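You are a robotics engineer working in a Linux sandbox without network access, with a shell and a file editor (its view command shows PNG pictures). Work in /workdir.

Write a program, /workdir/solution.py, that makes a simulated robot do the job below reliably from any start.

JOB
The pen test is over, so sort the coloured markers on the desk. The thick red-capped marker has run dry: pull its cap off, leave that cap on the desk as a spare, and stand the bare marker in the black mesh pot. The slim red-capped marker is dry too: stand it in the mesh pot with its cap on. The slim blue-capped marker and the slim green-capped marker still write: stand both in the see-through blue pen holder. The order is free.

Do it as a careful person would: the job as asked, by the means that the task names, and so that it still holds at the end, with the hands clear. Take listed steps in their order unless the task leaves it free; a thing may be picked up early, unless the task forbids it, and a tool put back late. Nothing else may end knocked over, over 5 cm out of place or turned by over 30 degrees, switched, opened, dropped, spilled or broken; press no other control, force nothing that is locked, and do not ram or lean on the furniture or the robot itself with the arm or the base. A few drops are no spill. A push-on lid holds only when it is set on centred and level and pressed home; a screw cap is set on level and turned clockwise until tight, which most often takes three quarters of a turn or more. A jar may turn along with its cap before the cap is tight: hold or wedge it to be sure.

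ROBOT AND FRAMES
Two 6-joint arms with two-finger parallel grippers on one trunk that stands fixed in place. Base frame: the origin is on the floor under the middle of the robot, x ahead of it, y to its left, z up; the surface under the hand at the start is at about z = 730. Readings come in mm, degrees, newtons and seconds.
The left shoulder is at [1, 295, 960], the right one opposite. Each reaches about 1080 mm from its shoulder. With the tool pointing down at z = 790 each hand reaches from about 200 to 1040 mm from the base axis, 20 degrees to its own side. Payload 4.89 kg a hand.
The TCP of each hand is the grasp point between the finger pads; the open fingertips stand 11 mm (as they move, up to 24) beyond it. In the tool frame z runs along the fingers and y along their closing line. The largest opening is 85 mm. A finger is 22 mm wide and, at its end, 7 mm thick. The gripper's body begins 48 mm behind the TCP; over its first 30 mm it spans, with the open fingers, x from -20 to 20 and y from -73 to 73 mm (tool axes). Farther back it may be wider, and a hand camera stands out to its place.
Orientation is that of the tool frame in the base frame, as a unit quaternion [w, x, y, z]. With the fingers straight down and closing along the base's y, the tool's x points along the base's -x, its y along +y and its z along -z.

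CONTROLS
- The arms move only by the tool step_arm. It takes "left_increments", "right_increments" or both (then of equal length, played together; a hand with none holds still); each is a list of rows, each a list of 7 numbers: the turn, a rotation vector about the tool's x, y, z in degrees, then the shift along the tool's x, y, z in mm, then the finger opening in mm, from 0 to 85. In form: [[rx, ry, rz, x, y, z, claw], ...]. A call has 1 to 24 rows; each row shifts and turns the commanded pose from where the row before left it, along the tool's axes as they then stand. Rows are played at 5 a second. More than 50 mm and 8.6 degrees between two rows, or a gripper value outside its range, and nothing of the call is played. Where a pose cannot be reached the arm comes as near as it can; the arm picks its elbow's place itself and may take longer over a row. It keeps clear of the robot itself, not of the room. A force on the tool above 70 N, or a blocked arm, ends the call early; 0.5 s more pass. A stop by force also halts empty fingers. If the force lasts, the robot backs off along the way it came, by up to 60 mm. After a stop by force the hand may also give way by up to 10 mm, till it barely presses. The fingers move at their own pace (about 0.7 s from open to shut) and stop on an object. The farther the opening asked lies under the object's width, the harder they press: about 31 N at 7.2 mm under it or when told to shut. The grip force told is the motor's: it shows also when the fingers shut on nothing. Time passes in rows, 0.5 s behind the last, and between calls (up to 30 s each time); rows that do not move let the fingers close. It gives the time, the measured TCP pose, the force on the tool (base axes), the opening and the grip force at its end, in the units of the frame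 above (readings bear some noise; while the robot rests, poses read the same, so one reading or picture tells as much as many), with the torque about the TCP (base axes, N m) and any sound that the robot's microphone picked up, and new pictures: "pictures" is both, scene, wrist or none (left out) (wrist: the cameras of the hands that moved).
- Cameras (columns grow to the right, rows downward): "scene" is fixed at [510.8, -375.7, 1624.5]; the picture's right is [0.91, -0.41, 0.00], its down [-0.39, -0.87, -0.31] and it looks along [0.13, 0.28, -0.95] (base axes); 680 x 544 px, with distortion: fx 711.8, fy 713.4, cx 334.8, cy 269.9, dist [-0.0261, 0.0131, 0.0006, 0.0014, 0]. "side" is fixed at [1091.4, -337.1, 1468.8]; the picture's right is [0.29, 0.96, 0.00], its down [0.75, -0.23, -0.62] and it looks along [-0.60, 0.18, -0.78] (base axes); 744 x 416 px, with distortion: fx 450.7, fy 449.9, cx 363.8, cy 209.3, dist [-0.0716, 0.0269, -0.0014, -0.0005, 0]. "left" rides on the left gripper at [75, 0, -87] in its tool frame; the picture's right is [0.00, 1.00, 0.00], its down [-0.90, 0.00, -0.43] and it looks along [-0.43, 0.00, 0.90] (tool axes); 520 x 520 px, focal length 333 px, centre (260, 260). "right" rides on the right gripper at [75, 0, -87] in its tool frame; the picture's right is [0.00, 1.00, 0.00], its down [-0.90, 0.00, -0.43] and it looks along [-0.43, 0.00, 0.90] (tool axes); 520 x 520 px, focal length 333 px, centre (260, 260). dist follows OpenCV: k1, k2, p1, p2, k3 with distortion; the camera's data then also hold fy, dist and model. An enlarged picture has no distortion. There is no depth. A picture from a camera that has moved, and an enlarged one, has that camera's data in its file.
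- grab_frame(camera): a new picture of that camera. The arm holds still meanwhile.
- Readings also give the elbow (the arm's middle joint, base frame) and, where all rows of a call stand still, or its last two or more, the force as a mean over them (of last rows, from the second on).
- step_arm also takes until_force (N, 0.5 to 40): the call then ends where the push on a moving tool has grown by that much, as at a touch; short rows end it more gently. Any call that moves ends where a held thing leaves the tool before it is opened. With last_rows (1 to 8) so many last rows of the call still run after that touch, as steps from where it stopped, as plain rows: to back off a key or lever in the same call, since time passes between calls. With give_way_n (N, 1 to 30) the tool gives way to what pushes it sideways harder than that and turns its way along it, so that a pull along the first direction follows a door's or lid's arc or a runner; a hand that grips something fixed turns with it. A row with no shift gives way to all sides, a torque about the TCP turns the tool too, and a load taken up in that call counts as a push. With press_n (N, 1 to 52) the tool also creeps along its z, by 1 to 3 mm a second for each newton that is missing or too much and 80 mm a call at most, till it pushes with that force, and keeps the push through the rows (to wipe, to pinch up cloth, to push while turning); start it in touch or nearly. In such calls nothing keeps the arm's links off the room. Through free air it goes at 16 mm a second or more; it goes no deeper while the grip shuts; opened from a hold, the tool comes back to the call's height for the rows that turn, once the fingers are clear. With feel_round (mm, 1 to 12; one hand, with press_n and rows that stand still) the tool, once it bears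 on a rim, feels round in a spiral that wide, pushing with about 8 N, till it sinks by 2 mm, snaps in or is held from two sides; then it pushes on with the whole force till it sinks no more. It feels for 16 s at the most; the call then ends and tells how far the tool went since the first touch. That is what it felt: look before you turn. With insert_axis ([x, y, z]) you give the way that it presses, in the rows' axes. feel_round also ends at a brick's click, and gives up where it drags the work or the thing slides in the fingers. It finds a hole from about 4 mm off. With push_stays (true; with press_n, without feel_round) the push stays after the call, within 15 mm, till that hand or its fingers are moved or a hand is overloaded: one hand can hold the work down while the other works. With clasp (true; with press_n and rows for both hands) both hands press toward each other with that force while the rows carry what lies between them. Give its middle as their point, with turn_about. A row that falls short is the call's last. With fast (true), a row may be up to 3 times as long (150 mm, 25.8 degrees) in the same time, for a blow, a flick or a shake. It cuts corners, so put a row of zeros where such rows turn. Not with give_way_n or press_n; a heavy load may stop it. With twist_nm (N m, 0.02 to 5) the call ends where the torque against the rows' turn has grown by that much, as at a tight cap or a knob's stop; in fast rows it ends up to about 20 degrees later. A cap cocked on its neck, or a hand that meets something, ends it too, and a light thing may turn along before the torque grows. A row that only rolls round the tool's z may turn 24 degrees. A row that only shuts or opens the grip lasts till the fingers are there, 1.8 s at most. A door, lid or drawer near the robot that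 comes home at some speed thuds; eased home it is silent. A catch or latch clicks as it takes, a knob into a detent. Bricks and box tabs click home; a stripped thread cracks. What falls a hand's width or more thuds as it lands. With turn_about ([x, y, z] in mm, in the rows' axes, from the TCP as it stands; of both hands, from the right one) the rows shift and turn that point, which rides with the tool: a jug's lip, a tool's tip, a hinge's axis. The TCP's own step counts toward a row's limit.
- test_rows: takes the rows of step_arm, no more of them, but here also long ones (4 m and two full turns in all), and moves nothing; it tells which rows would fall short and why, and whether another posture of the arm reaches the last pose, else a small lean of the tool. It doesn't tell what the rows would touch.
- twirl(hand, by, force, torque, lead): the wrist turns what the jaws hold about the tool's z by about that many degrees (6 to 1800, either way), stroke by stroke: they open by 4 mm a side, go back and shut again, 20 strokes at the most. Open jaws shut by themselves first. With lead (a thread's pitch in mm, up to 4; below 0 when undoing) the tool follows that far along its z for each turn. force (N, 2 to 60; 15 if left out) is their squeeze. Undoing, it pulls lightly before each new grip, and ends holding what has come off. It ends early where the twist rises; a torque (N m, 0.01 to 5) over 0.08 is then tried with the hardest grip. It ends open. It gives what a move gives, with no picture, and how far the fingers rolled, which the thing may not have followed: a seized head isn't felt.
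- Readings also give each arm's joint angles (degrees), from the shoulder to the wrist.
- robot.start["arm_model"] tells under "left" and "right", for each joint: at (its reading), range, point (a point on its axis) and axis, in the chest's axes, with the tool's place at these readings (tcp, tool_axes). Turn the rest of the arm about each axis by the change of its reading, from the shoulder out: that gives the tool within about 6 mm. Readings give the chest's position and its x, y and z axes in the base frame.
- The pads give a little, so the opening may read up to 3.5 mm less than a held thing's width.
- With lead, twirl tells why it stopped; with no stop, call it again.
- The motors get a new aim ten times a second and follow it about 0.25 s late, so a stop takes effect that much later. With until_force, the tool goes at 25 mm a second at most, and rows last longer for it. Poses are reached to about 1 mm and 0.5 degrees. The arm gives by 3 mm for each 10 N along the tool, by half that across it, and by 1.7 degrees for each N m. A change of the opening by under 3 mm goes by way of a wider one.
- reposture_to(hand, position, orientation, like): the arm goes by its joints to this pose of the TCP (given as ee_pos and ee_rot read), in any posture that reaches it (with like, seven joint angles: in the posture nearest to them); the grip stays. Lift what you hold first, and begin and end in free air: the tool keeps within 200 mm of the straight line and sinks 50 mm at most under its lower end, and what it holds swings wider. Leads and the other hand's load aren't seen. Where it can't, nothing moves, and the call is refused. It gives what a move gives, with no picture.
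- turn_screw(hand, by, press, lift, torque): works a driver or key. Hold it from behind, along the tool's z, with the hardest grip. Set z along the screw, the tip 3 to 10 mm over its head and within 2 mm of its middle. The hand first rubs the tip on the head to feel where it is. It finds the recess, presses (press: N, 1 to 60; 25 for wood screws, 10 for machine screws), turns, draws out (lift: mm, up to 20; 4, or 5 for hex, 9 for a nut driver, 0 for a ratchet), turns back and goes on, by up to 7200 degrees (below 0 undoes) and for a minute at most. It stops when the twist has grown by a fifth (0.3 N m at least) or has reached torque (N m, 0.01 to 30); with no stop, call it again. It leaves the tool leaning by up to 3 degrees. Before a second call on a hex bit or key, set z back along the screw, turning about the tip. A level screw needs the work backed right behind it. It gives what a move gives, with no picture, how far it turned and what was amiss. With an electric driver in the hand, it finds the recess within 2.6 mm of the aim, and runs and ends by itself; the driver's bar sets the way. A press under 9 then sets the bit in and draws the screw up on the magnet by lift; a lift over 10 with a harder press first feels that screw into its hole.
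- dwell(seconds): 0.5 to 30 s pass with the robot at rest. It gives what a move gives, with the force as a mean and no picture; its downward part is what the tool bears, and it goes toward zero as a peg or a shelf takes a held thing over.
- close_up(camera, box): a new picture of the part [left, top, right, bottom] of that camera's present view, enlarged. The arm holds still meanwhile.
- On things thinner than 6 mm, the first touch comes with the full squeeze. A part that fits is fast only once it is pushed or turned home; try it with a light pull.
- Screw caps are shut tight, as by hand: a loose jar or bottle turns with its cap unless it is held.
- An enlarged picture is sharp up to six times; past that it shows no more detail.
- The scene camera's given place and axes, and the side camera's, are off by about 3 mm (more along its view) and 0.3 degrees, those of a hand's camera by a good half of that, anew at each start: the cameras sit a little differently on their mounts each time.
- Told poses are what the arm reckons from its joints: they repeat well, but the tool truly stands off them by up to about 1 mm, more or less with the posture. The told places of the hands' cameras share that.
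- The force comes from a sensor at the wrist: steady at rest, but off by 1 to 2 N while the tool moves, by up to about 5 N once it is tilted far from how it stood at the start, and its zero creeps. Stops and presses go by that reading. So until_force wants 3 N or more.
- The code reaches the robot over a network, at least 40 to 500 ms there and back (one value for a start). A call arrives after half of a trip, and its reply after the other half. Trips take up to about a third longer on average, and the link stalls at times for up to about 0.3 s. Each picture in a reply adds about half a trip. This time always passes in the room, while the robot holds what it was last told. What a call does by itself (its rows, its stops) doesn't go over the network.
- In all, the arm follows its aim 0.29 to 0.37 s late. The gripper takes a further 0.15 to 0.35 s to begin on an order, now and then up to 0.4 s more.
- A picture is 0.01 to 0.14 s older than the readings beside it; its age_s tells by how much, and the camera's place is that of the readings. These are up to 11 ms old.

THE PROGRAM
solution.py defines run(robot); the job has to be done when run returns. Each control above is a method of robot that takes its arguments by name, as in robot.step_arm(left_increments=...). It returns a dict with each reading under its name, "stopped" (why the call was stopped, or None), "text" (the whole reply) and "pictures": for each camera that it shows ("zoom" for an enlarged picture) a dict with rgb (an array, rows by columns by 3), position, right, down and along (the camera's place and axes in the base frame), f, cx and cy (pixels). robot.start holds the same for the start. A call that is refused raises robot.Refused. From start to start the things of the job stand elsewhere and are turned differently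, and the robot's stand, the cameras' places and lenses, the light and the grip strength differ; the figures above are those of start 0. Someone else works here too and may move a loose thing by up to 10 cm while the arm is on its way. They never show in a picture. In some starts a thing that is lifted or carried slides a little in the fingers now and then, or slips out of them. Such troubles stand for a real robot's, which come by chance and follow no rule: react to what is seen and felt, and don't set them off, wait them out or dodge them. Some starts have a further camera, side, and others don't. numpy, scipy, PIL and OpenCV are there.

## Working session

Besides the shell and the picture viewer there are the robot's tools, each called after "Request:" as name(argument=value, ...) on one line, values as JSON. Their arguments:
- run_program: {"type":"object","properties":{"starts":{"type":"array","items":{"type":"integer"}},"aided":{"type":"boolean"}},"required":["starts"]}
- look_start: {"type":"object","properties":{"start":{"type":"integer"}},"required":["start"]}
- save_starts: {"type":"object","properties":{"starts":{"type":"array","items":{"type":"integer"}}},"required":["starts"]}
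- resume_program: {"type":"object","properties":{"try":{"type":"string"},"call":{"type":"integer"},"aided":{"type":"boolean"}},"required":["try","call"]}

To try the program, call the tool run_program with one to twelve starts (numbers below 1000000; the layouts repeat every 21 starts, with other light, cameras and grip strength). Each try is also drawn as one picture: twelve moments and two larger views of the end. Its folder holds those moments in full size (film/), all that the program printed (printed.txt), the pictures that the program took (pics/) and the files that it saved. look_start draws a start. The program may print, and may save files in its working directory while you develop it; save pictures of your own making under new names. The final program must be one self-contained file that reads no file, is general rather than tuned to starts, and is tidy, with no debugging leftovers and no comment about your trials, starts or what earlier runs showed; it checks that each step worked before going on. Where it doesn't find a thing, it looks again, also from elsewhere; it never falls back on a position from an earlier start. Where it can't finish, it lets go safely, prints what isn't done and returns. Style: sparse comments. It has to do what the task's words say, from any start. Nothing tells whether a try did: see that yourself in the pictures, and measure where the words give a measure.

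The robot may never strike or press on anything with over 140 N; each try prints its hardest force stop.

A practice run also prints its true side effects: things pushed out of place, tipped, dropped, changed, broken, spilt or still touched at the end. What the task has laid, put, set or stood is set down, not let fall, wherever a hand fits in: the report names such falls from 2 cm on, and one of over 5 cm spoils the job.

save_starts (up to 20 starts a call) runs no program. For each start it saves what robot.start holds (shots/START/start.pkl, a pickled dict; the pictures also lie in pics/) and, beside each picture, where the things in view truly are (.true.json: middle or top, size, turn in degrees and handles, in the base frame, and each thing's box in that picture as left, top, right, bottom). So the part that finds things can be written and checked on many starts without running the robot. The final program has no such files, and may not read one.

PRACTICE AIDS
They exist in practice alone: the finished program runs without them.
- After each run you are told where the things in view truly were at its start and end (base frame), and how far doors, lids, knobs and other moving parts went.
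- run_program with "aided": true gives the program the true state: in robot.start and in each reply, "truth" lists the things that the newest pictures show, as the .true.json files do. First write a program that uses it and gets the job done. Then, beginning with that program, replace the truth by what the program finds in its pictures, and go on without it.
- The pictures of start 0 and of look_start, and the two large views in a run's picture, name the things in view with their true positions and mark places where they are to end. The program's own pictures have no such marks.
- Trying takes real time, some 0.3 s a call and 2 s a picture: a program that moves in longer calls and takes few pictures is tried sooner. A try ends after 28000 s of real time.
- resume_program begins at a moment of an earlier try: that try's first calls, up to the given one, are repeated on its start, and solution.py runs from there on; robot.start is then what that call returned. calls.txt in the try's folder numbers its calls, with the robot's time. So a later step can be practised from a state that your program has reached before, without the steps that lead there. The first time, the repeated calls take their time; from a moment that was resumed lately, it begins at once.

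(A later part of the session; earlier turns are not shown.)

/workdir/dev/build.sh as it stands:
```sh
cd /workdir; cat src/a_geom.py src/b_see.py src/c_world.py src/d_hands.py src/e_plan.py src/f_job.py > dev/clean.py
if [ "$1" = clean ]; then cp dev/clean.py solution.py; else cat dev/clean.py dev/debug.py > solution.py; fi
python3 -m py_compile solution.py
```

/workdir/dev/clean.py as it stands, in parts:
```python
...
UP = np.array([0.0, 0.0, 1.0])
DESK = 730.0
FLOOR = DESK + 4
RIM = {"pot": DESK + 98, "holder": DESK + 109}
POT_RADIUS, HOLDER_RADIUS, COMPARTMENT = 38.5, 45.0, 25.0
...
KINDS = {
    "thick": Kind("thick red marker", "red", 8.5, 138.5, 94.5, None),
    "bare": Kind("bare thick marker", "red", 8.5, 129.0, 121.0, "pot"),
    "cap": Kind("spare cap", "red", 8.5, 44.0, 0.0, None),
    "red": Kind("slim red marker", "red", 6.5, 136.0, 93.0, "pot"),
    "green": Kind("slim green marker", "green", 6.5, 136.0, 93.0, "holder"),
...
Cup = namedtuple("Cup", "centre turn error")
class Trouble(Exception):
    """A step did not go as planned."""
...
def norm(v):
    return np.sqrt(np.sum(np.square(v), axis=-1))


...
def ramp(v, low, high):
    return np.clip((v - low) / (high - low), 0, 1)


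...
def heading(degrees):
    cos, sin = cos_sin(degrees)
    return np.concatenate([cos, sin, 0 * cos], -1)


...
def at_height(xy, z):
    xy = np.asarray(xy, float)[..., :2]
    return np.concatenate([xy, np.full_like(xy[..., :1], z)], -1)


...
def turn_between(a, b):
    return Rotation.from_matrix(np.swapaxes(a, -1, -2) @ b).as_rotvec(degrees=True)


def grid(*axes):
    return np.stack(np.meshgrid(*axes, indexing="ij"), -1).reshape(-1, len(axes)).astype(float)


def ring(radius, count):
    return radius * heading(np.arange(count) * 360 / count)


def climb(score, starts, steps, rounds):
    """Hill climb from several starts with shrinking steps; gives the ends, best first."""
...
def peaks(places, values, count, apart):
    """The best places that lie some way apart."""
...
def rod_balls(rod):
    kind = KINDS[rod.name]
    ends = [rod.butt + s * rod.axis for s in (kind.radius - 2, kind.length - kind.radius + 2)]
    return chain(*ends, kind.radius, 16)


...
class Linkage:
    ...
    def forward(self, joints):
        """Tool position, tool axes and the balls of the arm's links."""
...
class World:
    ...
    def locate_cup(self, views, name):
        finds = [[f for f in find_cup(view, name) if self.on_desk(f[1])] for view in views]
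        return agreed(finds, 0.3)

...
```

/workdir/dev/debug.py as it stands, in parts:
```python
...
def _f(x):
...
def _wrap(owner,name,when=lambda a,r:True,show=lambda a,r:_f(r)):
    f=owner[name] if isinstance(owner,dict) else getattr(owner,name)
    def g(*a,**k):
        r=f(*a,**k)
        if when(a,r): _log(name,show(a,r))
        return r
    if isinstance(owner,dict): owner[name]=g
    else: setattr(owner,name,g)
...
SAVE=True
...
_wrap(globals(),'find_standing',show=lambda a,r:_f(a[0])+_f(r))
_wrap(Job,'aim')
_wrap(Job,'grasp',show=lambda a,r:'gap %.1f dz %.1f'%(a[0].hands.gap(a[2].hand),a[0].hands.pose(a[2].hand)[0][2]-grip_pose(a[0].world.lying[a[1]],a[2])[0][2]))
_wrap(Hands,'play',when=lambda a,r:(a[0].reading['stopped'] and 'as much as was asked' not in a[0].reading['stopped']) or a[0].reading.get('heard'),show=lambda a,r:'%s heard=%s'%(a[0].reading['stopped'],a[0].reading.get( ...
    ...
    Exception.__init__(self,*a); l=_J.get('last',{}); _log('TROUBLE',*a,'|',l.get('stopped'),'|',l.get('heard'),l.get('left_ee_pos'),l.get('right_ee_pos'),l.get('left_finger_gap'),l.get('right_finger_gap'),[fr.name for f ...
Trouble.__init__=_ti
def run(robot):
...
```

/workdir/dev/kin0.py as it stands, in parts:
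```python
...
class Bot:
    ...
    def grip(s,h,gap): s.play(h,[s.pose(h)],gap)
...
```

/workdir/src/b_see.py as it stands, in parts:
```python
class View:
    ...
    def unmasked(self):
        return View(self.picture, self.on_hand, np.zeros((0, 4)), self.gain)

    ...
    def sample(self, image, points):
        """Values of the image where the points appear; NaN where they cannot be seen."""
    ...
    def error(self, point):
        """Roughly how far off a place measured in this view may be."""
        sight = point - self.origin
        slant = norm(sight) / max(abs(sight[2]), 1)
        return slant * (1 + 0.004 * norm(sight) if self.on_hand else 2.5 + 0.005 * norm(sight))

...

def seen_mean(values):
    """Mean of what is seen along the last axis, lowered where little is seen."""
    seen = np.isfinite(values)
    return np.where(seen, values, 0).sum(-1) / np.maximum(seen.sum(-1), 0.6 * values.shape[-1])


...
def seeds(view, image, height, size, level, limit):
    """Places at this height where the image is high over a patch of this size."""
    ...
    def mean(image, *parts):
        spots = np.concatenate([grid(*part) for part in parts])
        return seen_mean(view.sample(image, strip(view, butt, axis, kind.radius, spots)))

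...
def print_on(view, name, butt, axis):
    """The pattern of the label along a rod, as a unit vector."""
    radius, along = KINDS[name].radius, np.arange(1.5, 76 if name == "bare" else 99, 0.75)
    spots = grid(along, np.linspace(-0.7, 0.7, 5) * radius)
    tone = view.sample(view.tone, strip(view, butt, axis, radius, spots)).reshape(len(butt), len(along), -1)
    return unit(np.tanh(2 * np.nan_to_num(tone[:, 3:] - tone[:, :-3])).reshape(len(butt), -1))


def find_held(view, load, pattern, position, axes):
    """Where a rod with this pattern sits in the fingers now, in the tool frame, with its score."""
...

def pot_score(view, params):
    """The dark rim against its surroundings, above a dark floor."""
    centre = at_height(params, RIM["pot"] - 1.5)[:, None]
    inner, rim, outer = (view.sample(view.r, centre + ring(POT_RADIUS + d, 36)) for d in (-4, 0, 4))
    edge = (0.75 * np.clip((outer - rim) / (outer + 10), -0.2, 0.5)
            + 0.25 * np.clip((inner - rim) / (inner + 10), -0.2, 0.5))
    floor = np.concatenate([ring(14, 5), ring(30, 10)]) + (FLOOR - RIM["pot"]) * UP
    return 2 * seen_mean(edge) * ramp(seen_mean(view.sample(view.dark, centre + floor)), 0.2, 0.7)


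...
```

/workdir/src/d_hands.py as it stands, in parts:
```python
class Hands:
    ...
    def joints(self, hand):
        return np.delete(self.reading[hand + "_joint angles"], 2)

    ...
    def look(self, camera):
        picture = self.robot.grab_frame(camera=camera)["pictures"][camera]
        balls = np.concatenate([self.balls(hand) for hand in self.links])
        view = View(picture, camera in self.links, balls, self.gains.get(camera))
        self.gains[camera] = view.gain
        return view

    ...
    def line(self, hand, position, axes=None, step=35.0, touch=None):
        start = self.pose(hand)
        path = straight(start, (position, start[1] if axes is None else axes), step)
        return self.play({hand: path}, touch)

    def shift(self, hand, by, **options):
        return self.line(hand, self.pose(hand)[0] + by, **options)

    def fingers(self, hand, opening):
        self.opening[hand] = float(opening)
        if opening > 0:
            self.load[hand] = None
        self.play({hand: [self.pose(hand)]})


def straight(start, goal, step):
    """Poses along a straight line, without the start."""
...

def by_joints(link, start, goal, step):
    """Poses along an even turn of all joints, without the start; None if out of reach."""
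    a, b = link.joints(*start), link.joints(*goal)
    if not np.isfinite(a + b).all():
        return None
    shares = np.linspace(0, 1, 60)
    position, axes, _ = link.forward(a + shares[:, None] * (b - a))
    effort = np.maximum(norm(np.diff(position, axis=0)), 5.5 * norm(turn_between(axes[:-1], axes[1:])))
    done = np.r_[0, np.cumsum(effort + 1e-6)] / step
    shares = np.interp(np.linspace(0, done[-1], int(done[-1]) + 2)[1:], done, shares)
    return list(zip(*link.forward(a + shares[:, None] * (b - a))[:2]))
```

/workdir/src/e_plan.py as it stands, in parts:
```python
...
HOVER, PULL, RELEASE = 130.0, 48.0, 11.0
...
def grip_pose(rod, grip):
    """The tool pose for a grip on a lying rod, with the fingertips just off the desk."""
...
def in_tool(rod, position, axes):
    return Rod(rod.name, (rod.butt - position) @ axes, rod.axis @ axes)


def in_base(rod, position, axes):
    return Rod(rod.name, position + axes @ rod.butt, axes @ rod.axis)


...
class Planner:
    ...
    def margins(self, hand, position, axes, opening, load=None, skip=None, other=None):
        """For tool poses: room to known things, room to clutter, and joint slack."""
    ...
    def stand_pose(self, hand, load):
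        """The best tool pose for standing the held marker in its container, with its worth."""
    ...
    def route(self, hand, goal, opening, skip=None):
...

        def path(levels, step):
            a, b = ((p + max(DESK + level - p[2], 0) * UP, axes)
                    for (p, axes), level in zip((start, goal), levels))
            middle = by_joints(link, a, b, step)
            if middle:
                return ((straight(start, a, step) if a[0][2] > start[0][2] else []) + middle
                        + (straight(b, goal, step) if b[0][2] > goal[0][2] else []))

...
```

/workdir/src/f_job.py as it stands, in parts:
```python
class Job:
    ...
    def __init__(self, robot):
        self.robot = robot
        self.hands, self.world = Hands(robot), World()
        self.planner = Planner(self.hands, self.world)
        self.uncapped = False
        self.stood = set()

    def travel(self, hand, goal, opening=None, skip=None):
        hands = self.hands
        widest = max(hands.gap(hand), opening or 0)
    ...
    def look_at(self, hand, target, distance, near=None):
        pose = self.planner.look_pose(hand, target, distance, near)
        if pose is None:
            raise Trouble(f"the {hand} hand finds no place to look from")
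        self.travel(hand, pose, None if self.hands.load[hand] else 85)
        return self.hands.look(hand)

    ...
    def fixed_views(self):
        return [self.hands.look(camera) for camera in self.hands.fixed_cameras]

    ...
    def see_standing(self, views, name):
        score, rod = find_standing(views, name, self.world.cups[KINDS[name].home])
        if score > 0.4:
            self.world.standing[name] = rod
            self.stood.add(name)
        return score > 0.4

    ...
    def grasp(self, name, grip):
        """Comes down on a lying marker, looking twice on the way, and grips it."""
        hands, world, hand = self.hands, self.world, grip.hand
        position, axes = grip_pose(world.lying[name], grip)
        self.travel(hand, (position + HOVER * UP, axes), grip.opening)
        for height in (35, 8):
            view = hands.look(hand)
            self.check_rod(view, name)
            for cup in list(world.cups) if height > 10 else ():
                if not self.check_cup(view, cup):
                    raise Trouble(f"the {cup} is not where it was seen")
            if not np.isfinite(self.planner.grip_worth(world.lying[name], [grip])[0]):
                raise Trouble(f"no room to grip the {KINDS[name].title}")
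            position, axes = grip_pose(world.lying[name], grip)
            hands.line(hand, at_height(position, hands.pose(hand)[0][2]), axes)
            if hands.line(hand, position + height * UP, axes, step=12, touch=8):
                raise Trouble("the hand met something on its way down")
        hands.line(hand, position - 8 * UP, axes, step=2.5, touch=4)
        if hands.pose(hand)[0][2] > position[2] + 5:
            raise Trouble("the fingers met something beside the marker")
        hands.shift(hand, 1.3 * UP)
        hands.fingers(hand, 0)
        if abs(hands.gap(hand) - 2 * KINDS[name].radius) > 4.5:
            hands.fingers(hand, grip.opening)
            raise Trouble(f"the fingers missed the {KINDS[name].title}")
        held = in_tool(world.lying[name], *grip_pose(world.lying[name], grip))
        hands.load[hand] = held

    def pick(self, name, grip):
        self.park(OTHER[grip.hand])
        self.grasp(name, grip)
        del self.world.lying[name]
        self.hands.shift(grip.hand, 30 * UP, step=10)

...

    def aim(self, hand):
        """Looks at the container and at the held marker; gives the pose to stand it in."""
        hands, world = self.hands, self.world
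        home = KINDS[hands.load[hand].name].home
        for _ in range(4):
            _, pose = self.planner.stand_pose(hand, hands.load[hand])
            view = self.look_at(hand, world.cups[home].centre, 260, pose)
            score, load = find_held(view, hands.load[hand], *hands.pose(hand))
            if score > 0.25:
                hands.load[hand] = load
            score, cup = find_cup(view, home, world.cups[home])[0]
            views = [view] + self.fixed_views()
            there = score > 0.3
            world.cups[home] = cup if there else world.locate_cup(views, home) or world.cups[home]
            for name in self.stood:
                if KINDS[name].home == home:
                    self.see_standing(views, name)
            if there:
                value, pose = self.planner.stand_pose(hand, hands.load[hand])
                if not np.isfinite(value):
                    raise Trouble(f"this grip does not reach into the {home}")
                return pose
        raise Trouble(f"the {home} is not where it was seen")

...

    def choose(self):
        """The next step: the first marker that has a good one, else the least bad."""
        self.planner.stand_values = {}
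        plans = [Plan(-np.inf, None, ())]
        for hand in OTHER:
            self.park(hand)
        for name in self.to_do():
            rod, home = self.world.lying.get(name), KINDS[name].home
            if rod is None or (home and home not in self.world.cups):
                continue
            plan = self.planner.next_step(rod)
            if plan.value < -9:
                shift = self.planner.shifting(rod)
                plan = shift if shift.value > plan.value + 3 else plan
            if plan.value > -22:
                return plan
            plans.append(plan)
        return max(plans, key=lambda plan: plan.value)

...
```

```bash
cd /workdir && python3 - <<'EOF'
def sub(path,old,new,count=1):
    s=open(path).read(); assert s.count(old)>=1,(path,old); open(path,'w').write(s.replace(old,new,count))
def between(path,a,b,new):
    s=open(path).read(); i=s.index(a); j=s.index(b,i) if b else len(s); open(path,'w').write(s[:i]+new+s[j:])

# --- seeing
sub('src/b_see.py','''def seen_mean(values):
    """Mean of what is seen along the last axis, lowered where little is seen."""
    seen = np.isfinite(values)
    return np.where(seen, values, 0).sum(-1) / np.maximum(seen.sum(-1), 0.6 * values.shape[-1])''',
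'''def seen_mean(values, share=0.6):
    """Mean of what is seen along the last axis, lowered where less than this share is seen."""
    seen = np.isfinite(values)
    return np.where(seen, values, 0).sum(-1) / np.maximum(seen.sum(-1), share * values.shape[-1])''')
between('src/b_see.py','def pot_score',None,'''def rim_contrast(view, name, params, width=2.4):
    """Contrast at points of the pot's dark rim, or of the pale top edges of the holder's dividers."""
    centre = at_height(params, RIM[name] - 1)[:, None]
    if name == "pot":
        inner, rim, outer = (view.sample(view.r, centre + ring(POT_RADIUS + d, 36)) for d in (-4, 0, 4))
        return (1.5 * np.clip((outer - rim) / (outer + 10), -0.2, 0.5)
                + 0.5 * np.clip((inner - rim) / (inner + 10), -0.2, 0.5))
    along = heading(params[:, 2:] + (0, 90, 180, 270))[:, :, None]
    across = width * np.cross(UP, along)
    edges = centre[:, None] + np.arange(6, 40, 5.0)[:, None] * along
    pale = view.b + view.g - view.r
    left, top, right = (view.sample(pale, edges + side * across) for side in (-1, 0, 1))
    ridge = (top - 0.75 * np.maximum(left, right) - 0.25 * np.minimum(left, right)) / (top + 40)
    return np.clip(4 * ridge, -0.3, 1).reshape(len(params), -1)


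def cup_score(view, name, params, width=2.4):
    """The rim's contrast, above the pot's dark floor or the holder's teal body."""
    floor = at_height(params, FLOOR)[:, None]
    if name == "pot":
        body = view.sample(view.dark, floor + np.concatenate([ring(14, 5), ring(30, 10)]))
    else:
        body = view.sample(view.teal, floor + np.concatenate(
            [ring(18, 6) + 5 * UP, ring(8, 3) + 45 * UP, ring(4, 3) + 85 * UP]))
    return seen_mean(rim_contrast(view, name, params, width)) * ramp(seen_mean(body), 0.18, 0.65)


def rim_in_place(view, name, cup):
    """How well a close view of part of the rim shows it at its known place."""
    tries = np.r_[cup.centre[:2], cup.turn] + grid(*[np.arange(-4, 4.1)] * 2, [-2, 0, 2])
    contrast = rim_contrast(view, name, tries)
    return seen_mean(contrast, 0.2).max() if np.isfinite(contrast).mean() > 0.2 else np.inf


def find_cup(view, name, near=None):
    """Searches the whole view, or round a known place; gives (score, cup), best first."""
    if near is not None:
        places = near.centre[:2] + grid(*[np.arange(-12, 13, 2)] * 2)
    elif name == "pot":
        places = seeds(view, view.dark, FLOOR, 50, 0.45, 20000)
    else:
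        places = seeds(view, view.teal, DESK + 60, 20, 0.55, 20000)
        hubs = at_height(places, 0)[:, None] + np.outer([FLOOR, 815, 836], UP)
        places = places[np.argsort(-seen_mean(view.sample(view.teal, hubs)))[:700]]
    if not len(places):
        return []
    turns, steps = ([0.0], (1.5, 1.5, 0)) if name == "pot" else (np.arange(0, 90, 6.0), (1.2, 1.2, 2.5))
    tries = np.column_stack([np.repeat(places, len(turns), 0), np.tile(turns, len(places))])
    starts = peaks(tries, cup_score(view, name, tries, 3.5), 6, 5)
    best, scores = climb(lambda p: cup_score(view, name, p), starts, steps, 7)
    return [(value, Cup(centre, turn % 90, view.error(centre)))
            for value, centre, turn in zip(scores, at_height(best, RIM[name]), best[:, 2])]

''')

# --- hands
sub('src/d_hands.py','''        balls = np.concatenate([self.balls(hand) for hand in self.links])
''','''        loads = [rod_balls(in_base(load, *self.pose(hand))) + (0, 0, 0, 2)
                 for hand, load in self.load.items() if load and hand == camera]
        balls = np.concatenate([self.balls(hand) for hand in self.links] + loads)
''')
between('src/d_hands.py','def by_joints',None,'''def by_joints(link, start, goal, arch, step):
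    """Poses along an even turn of all joints, the shoulder raised midway; None if out of reach."""
    a, b = link.joints(*start), link.joints(*goal)
    if not np.isfinite(a + b).all():
        return None

    def poses(shares):
        raised = np.outer(arch * np.sin(np.pi * shares), [0, 1, 0, 1, 0, 0])
        return link.forward(a + shares[:, None] * (b - a) - raised)[:2]

    shares = np.linspace(0, 1, 60)
    position, axes = poses(shares)
    effort = np.maximum(norm(np.diff(position, axis=0)), 5.5 * norm(turn_between(axes[:-1], axes[1:])))
    done = np.r_[0, np.cumsum(effort + 1e-6)] / step
    return list(zip(*poses(np.interp(np.linspace(0, done[-1], int(done[-1]) + 2)[1:], done, shares))))

''')

# --- route
between('src/e_plan.py','        def path(levels, step):',None,'''        def path(option, step):
            a, b = ((p + rise * UP, axes) for (p, axes), rise in zip((start, goal), option))
            middle = by_joints(link, a, b, option[2], step)
            if middle:
                return ((straight(start, a, step) if option[0] else []) + middle
                        + (straight(b, goal, step) if option[1] else []))

        best = (-np.inf, None)
        options = grid((0, 60, 130, 220), (0, 60, 130), (0, 5, 12, 24))
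        for option in options[np.argsort(options @ (1, 1.1, 11))]:
            poses = path(option, 14.0)
            if poses:
                position, axes = map(np.array, zip(start, *poses))
                room, clutter, _ = self.margins(hand, position, axes, opening, load, skip)
                away = np.minimum(norm((position - start[0])[:, :2]), norm((position - goal[0])[:, :2]))
                spare = min((m - np.minimum(min(m[0], m[-1]) - 2 + 0.2 * away, 15)).min()
                            for m in (room, clutter + 5))
                if room.min() > min(room[0], room[-1], 3) - 1 and spare > best[0]:
                    best = (spare, option)
                if best[0] >= 0:
                    break
        if best[1] is None:
            raise Trouble(f"no clear way for the {hand} hand")
        return path(best[1], 42.0)

''')

# --- job
sub('src/f_job.py','''        self.stood = set()

    def travel''','''        self.stood = set()
        self.pattern = None

    def travel''')
sub('src/f_job.py','''        held = in_tool(world.lying[name], *grip_pose(world.lying[name], grip))
        hands.load[hand] = held
''','''        rod = world.lying[name]
        hands.load[hand] = in_tool(rod, *grip_pose(rod, grip))
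        self.pattern = print_on(view.unmasked(), name, rod.butt[None], rod.axis[None])[0]
''')
between('src/f_job.py','    def aim(self, hand):','    def choose(self):','''    def see_load(self, hand, view):
        """Renews the pose of the held marker; gives how far its butt has moved in the fingers."""
        load = self.hands.load[hand]
        score, seen = find_held(view, load, self.pattern, *self.hands.pose(hand))
        if score < 0.45:
            raise Trouble(f"the {KINDS[load.name].title} is not seen in the fingers")
        self.hands.load[hand] = seen
        return norm(seen.butt - load.butt)

    def see_home(self, hand, home, near):
        """Looks down into a container, wherever it stands now, and at what stands in it."""
        world = self.world
        for _ in range(3):
            view = self.look_at(hand, world.cups[home].centre, 260, near)
            score, cup = find_cup(view, home, world.cups[home])[0]
            views = [view] + self.fixed_views()
            if score > 0.35:
                world.cups[home] = cup
                for name in self.stood:
                    if KINDS[name].home == home:
                        self.see_standing(views, name)
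                return views
            world.cups[home] = world.locate_cup(views, home) or world.cups[home]
        raise Trouble(f"the {home} is not where it was seen")

    def insert(self, hand, home, wary):
        """Lowers the held marker into its container; False if something was amiss on the way."""
        hands, world = self.hands, self.world
        for _ in range(4):
            value, pose = self.planner.stand_pose(hand, hands.load[hand])
            if not np.isfinite(value):
                raise Trouble(f"this grip does not reach into the {home}")
            position, axes = pose
            level = position + (RIM[home] - in_base(hands.load[hand], *pose).butt[2]) * UP
            self.travel(hand, (level + 18 * UP, axes))
            hands.line(hand, level + 18 * UP, axes)
            view = hands.look(hand)
            if self.see_load(hand, view) < 3:
                break
        else:
            return False
        good = not wary or rim_in_place(view, home, world.cups[home]) > 0.35
        good = good and not hands.line(hand, level - 35 * UP, axes, step=5, touch=4)
        good = good and (not wary or rim_in_place(hands.look(hand), home, world.cups[home]) > 0.35)
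        if good:
            hands.line(hand, position, axes, step=5, touch=4)
            if hands.pose(hand)[0][2] - position[2] < 22:
                return True
        hands.line(hand, at_height(hands.pose(hand)[0], level[2] + 25), step=15)
        return False

    def stand(self, name, grip):
        """Picks a marker up by its top end and stands it in its container."""
        hands, world, hand, home = self.hands, self.world, grip.hand, KINDS[name].home
        self.pick(name, grip)
        for attempt in range(4):
            before = world.cups[home].centre
            views = self.see_home(hand, home, self.planner.stand_pose(hand, hands.load[hand])[1])
            self.see_load(hand, views[0])
            if self.insert(hand, home, wary=not attempt or norm(world.cups[home].centre - before) > 3):
                break
        else:
            raise Trouble(f"the {KINDS[name].title} does not go into the {home}")
        world.standing[name] = in_base(hands.load[hand], *hands.pose(hand))
        hands.fingers(hand, 2 * KINDS[name].radius + RELEASE)
        hands.shift(hand, 70 * UP, step=10)
        if not self.see_standing(self.see_home(hand, home, hands.pose(hand)), name):
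            raise Trouble(f"the {KINDS[name].title} is not seen in the {home}")

''')
# --- debug
sub('dev/debug.py',"_wrap(Job,'aim')\n","_wrap(globals(),'rim_in_place',show=lambda a,r:_f(a[0])+' '+a[1]+' '+_f(r))\n_wrap(Job,'insert')\n")
sub('dev/debug.py',"""Trouble.__init__=_ti""","""    if SAVE and 'j' in _J:
        j=_J['j']; _J['nt']=_J.get('nt',0)+1; w=dict(j.world.__dict__); w['to_clutter']=w['to_clutter'].astype(np.float16); w['to_unknown']=w['to_unknown'].astype(np.float16)
        for k in('lying','standing','cups'): w[k]={n:tuple(v) for n,v in w[k].items()}
        w['doubted']=[tuple(v) for v in w['doubted']]
        pickle.dump(dict(world=w,reading={k:v for k,v in j.hands.reading.items() if k!='pictures'},load={k:v and tuple(v) for k,v in j.hands.load.items()},opening=j.hands.opening,uncapped=j.uncapped,stood=j.stood),open('t%02d.pkl'%_J['nt'],'wb'))
Trouble.__init__=_ti""")
EOF
sh dev/build.sh
```

```text
(no output)
```

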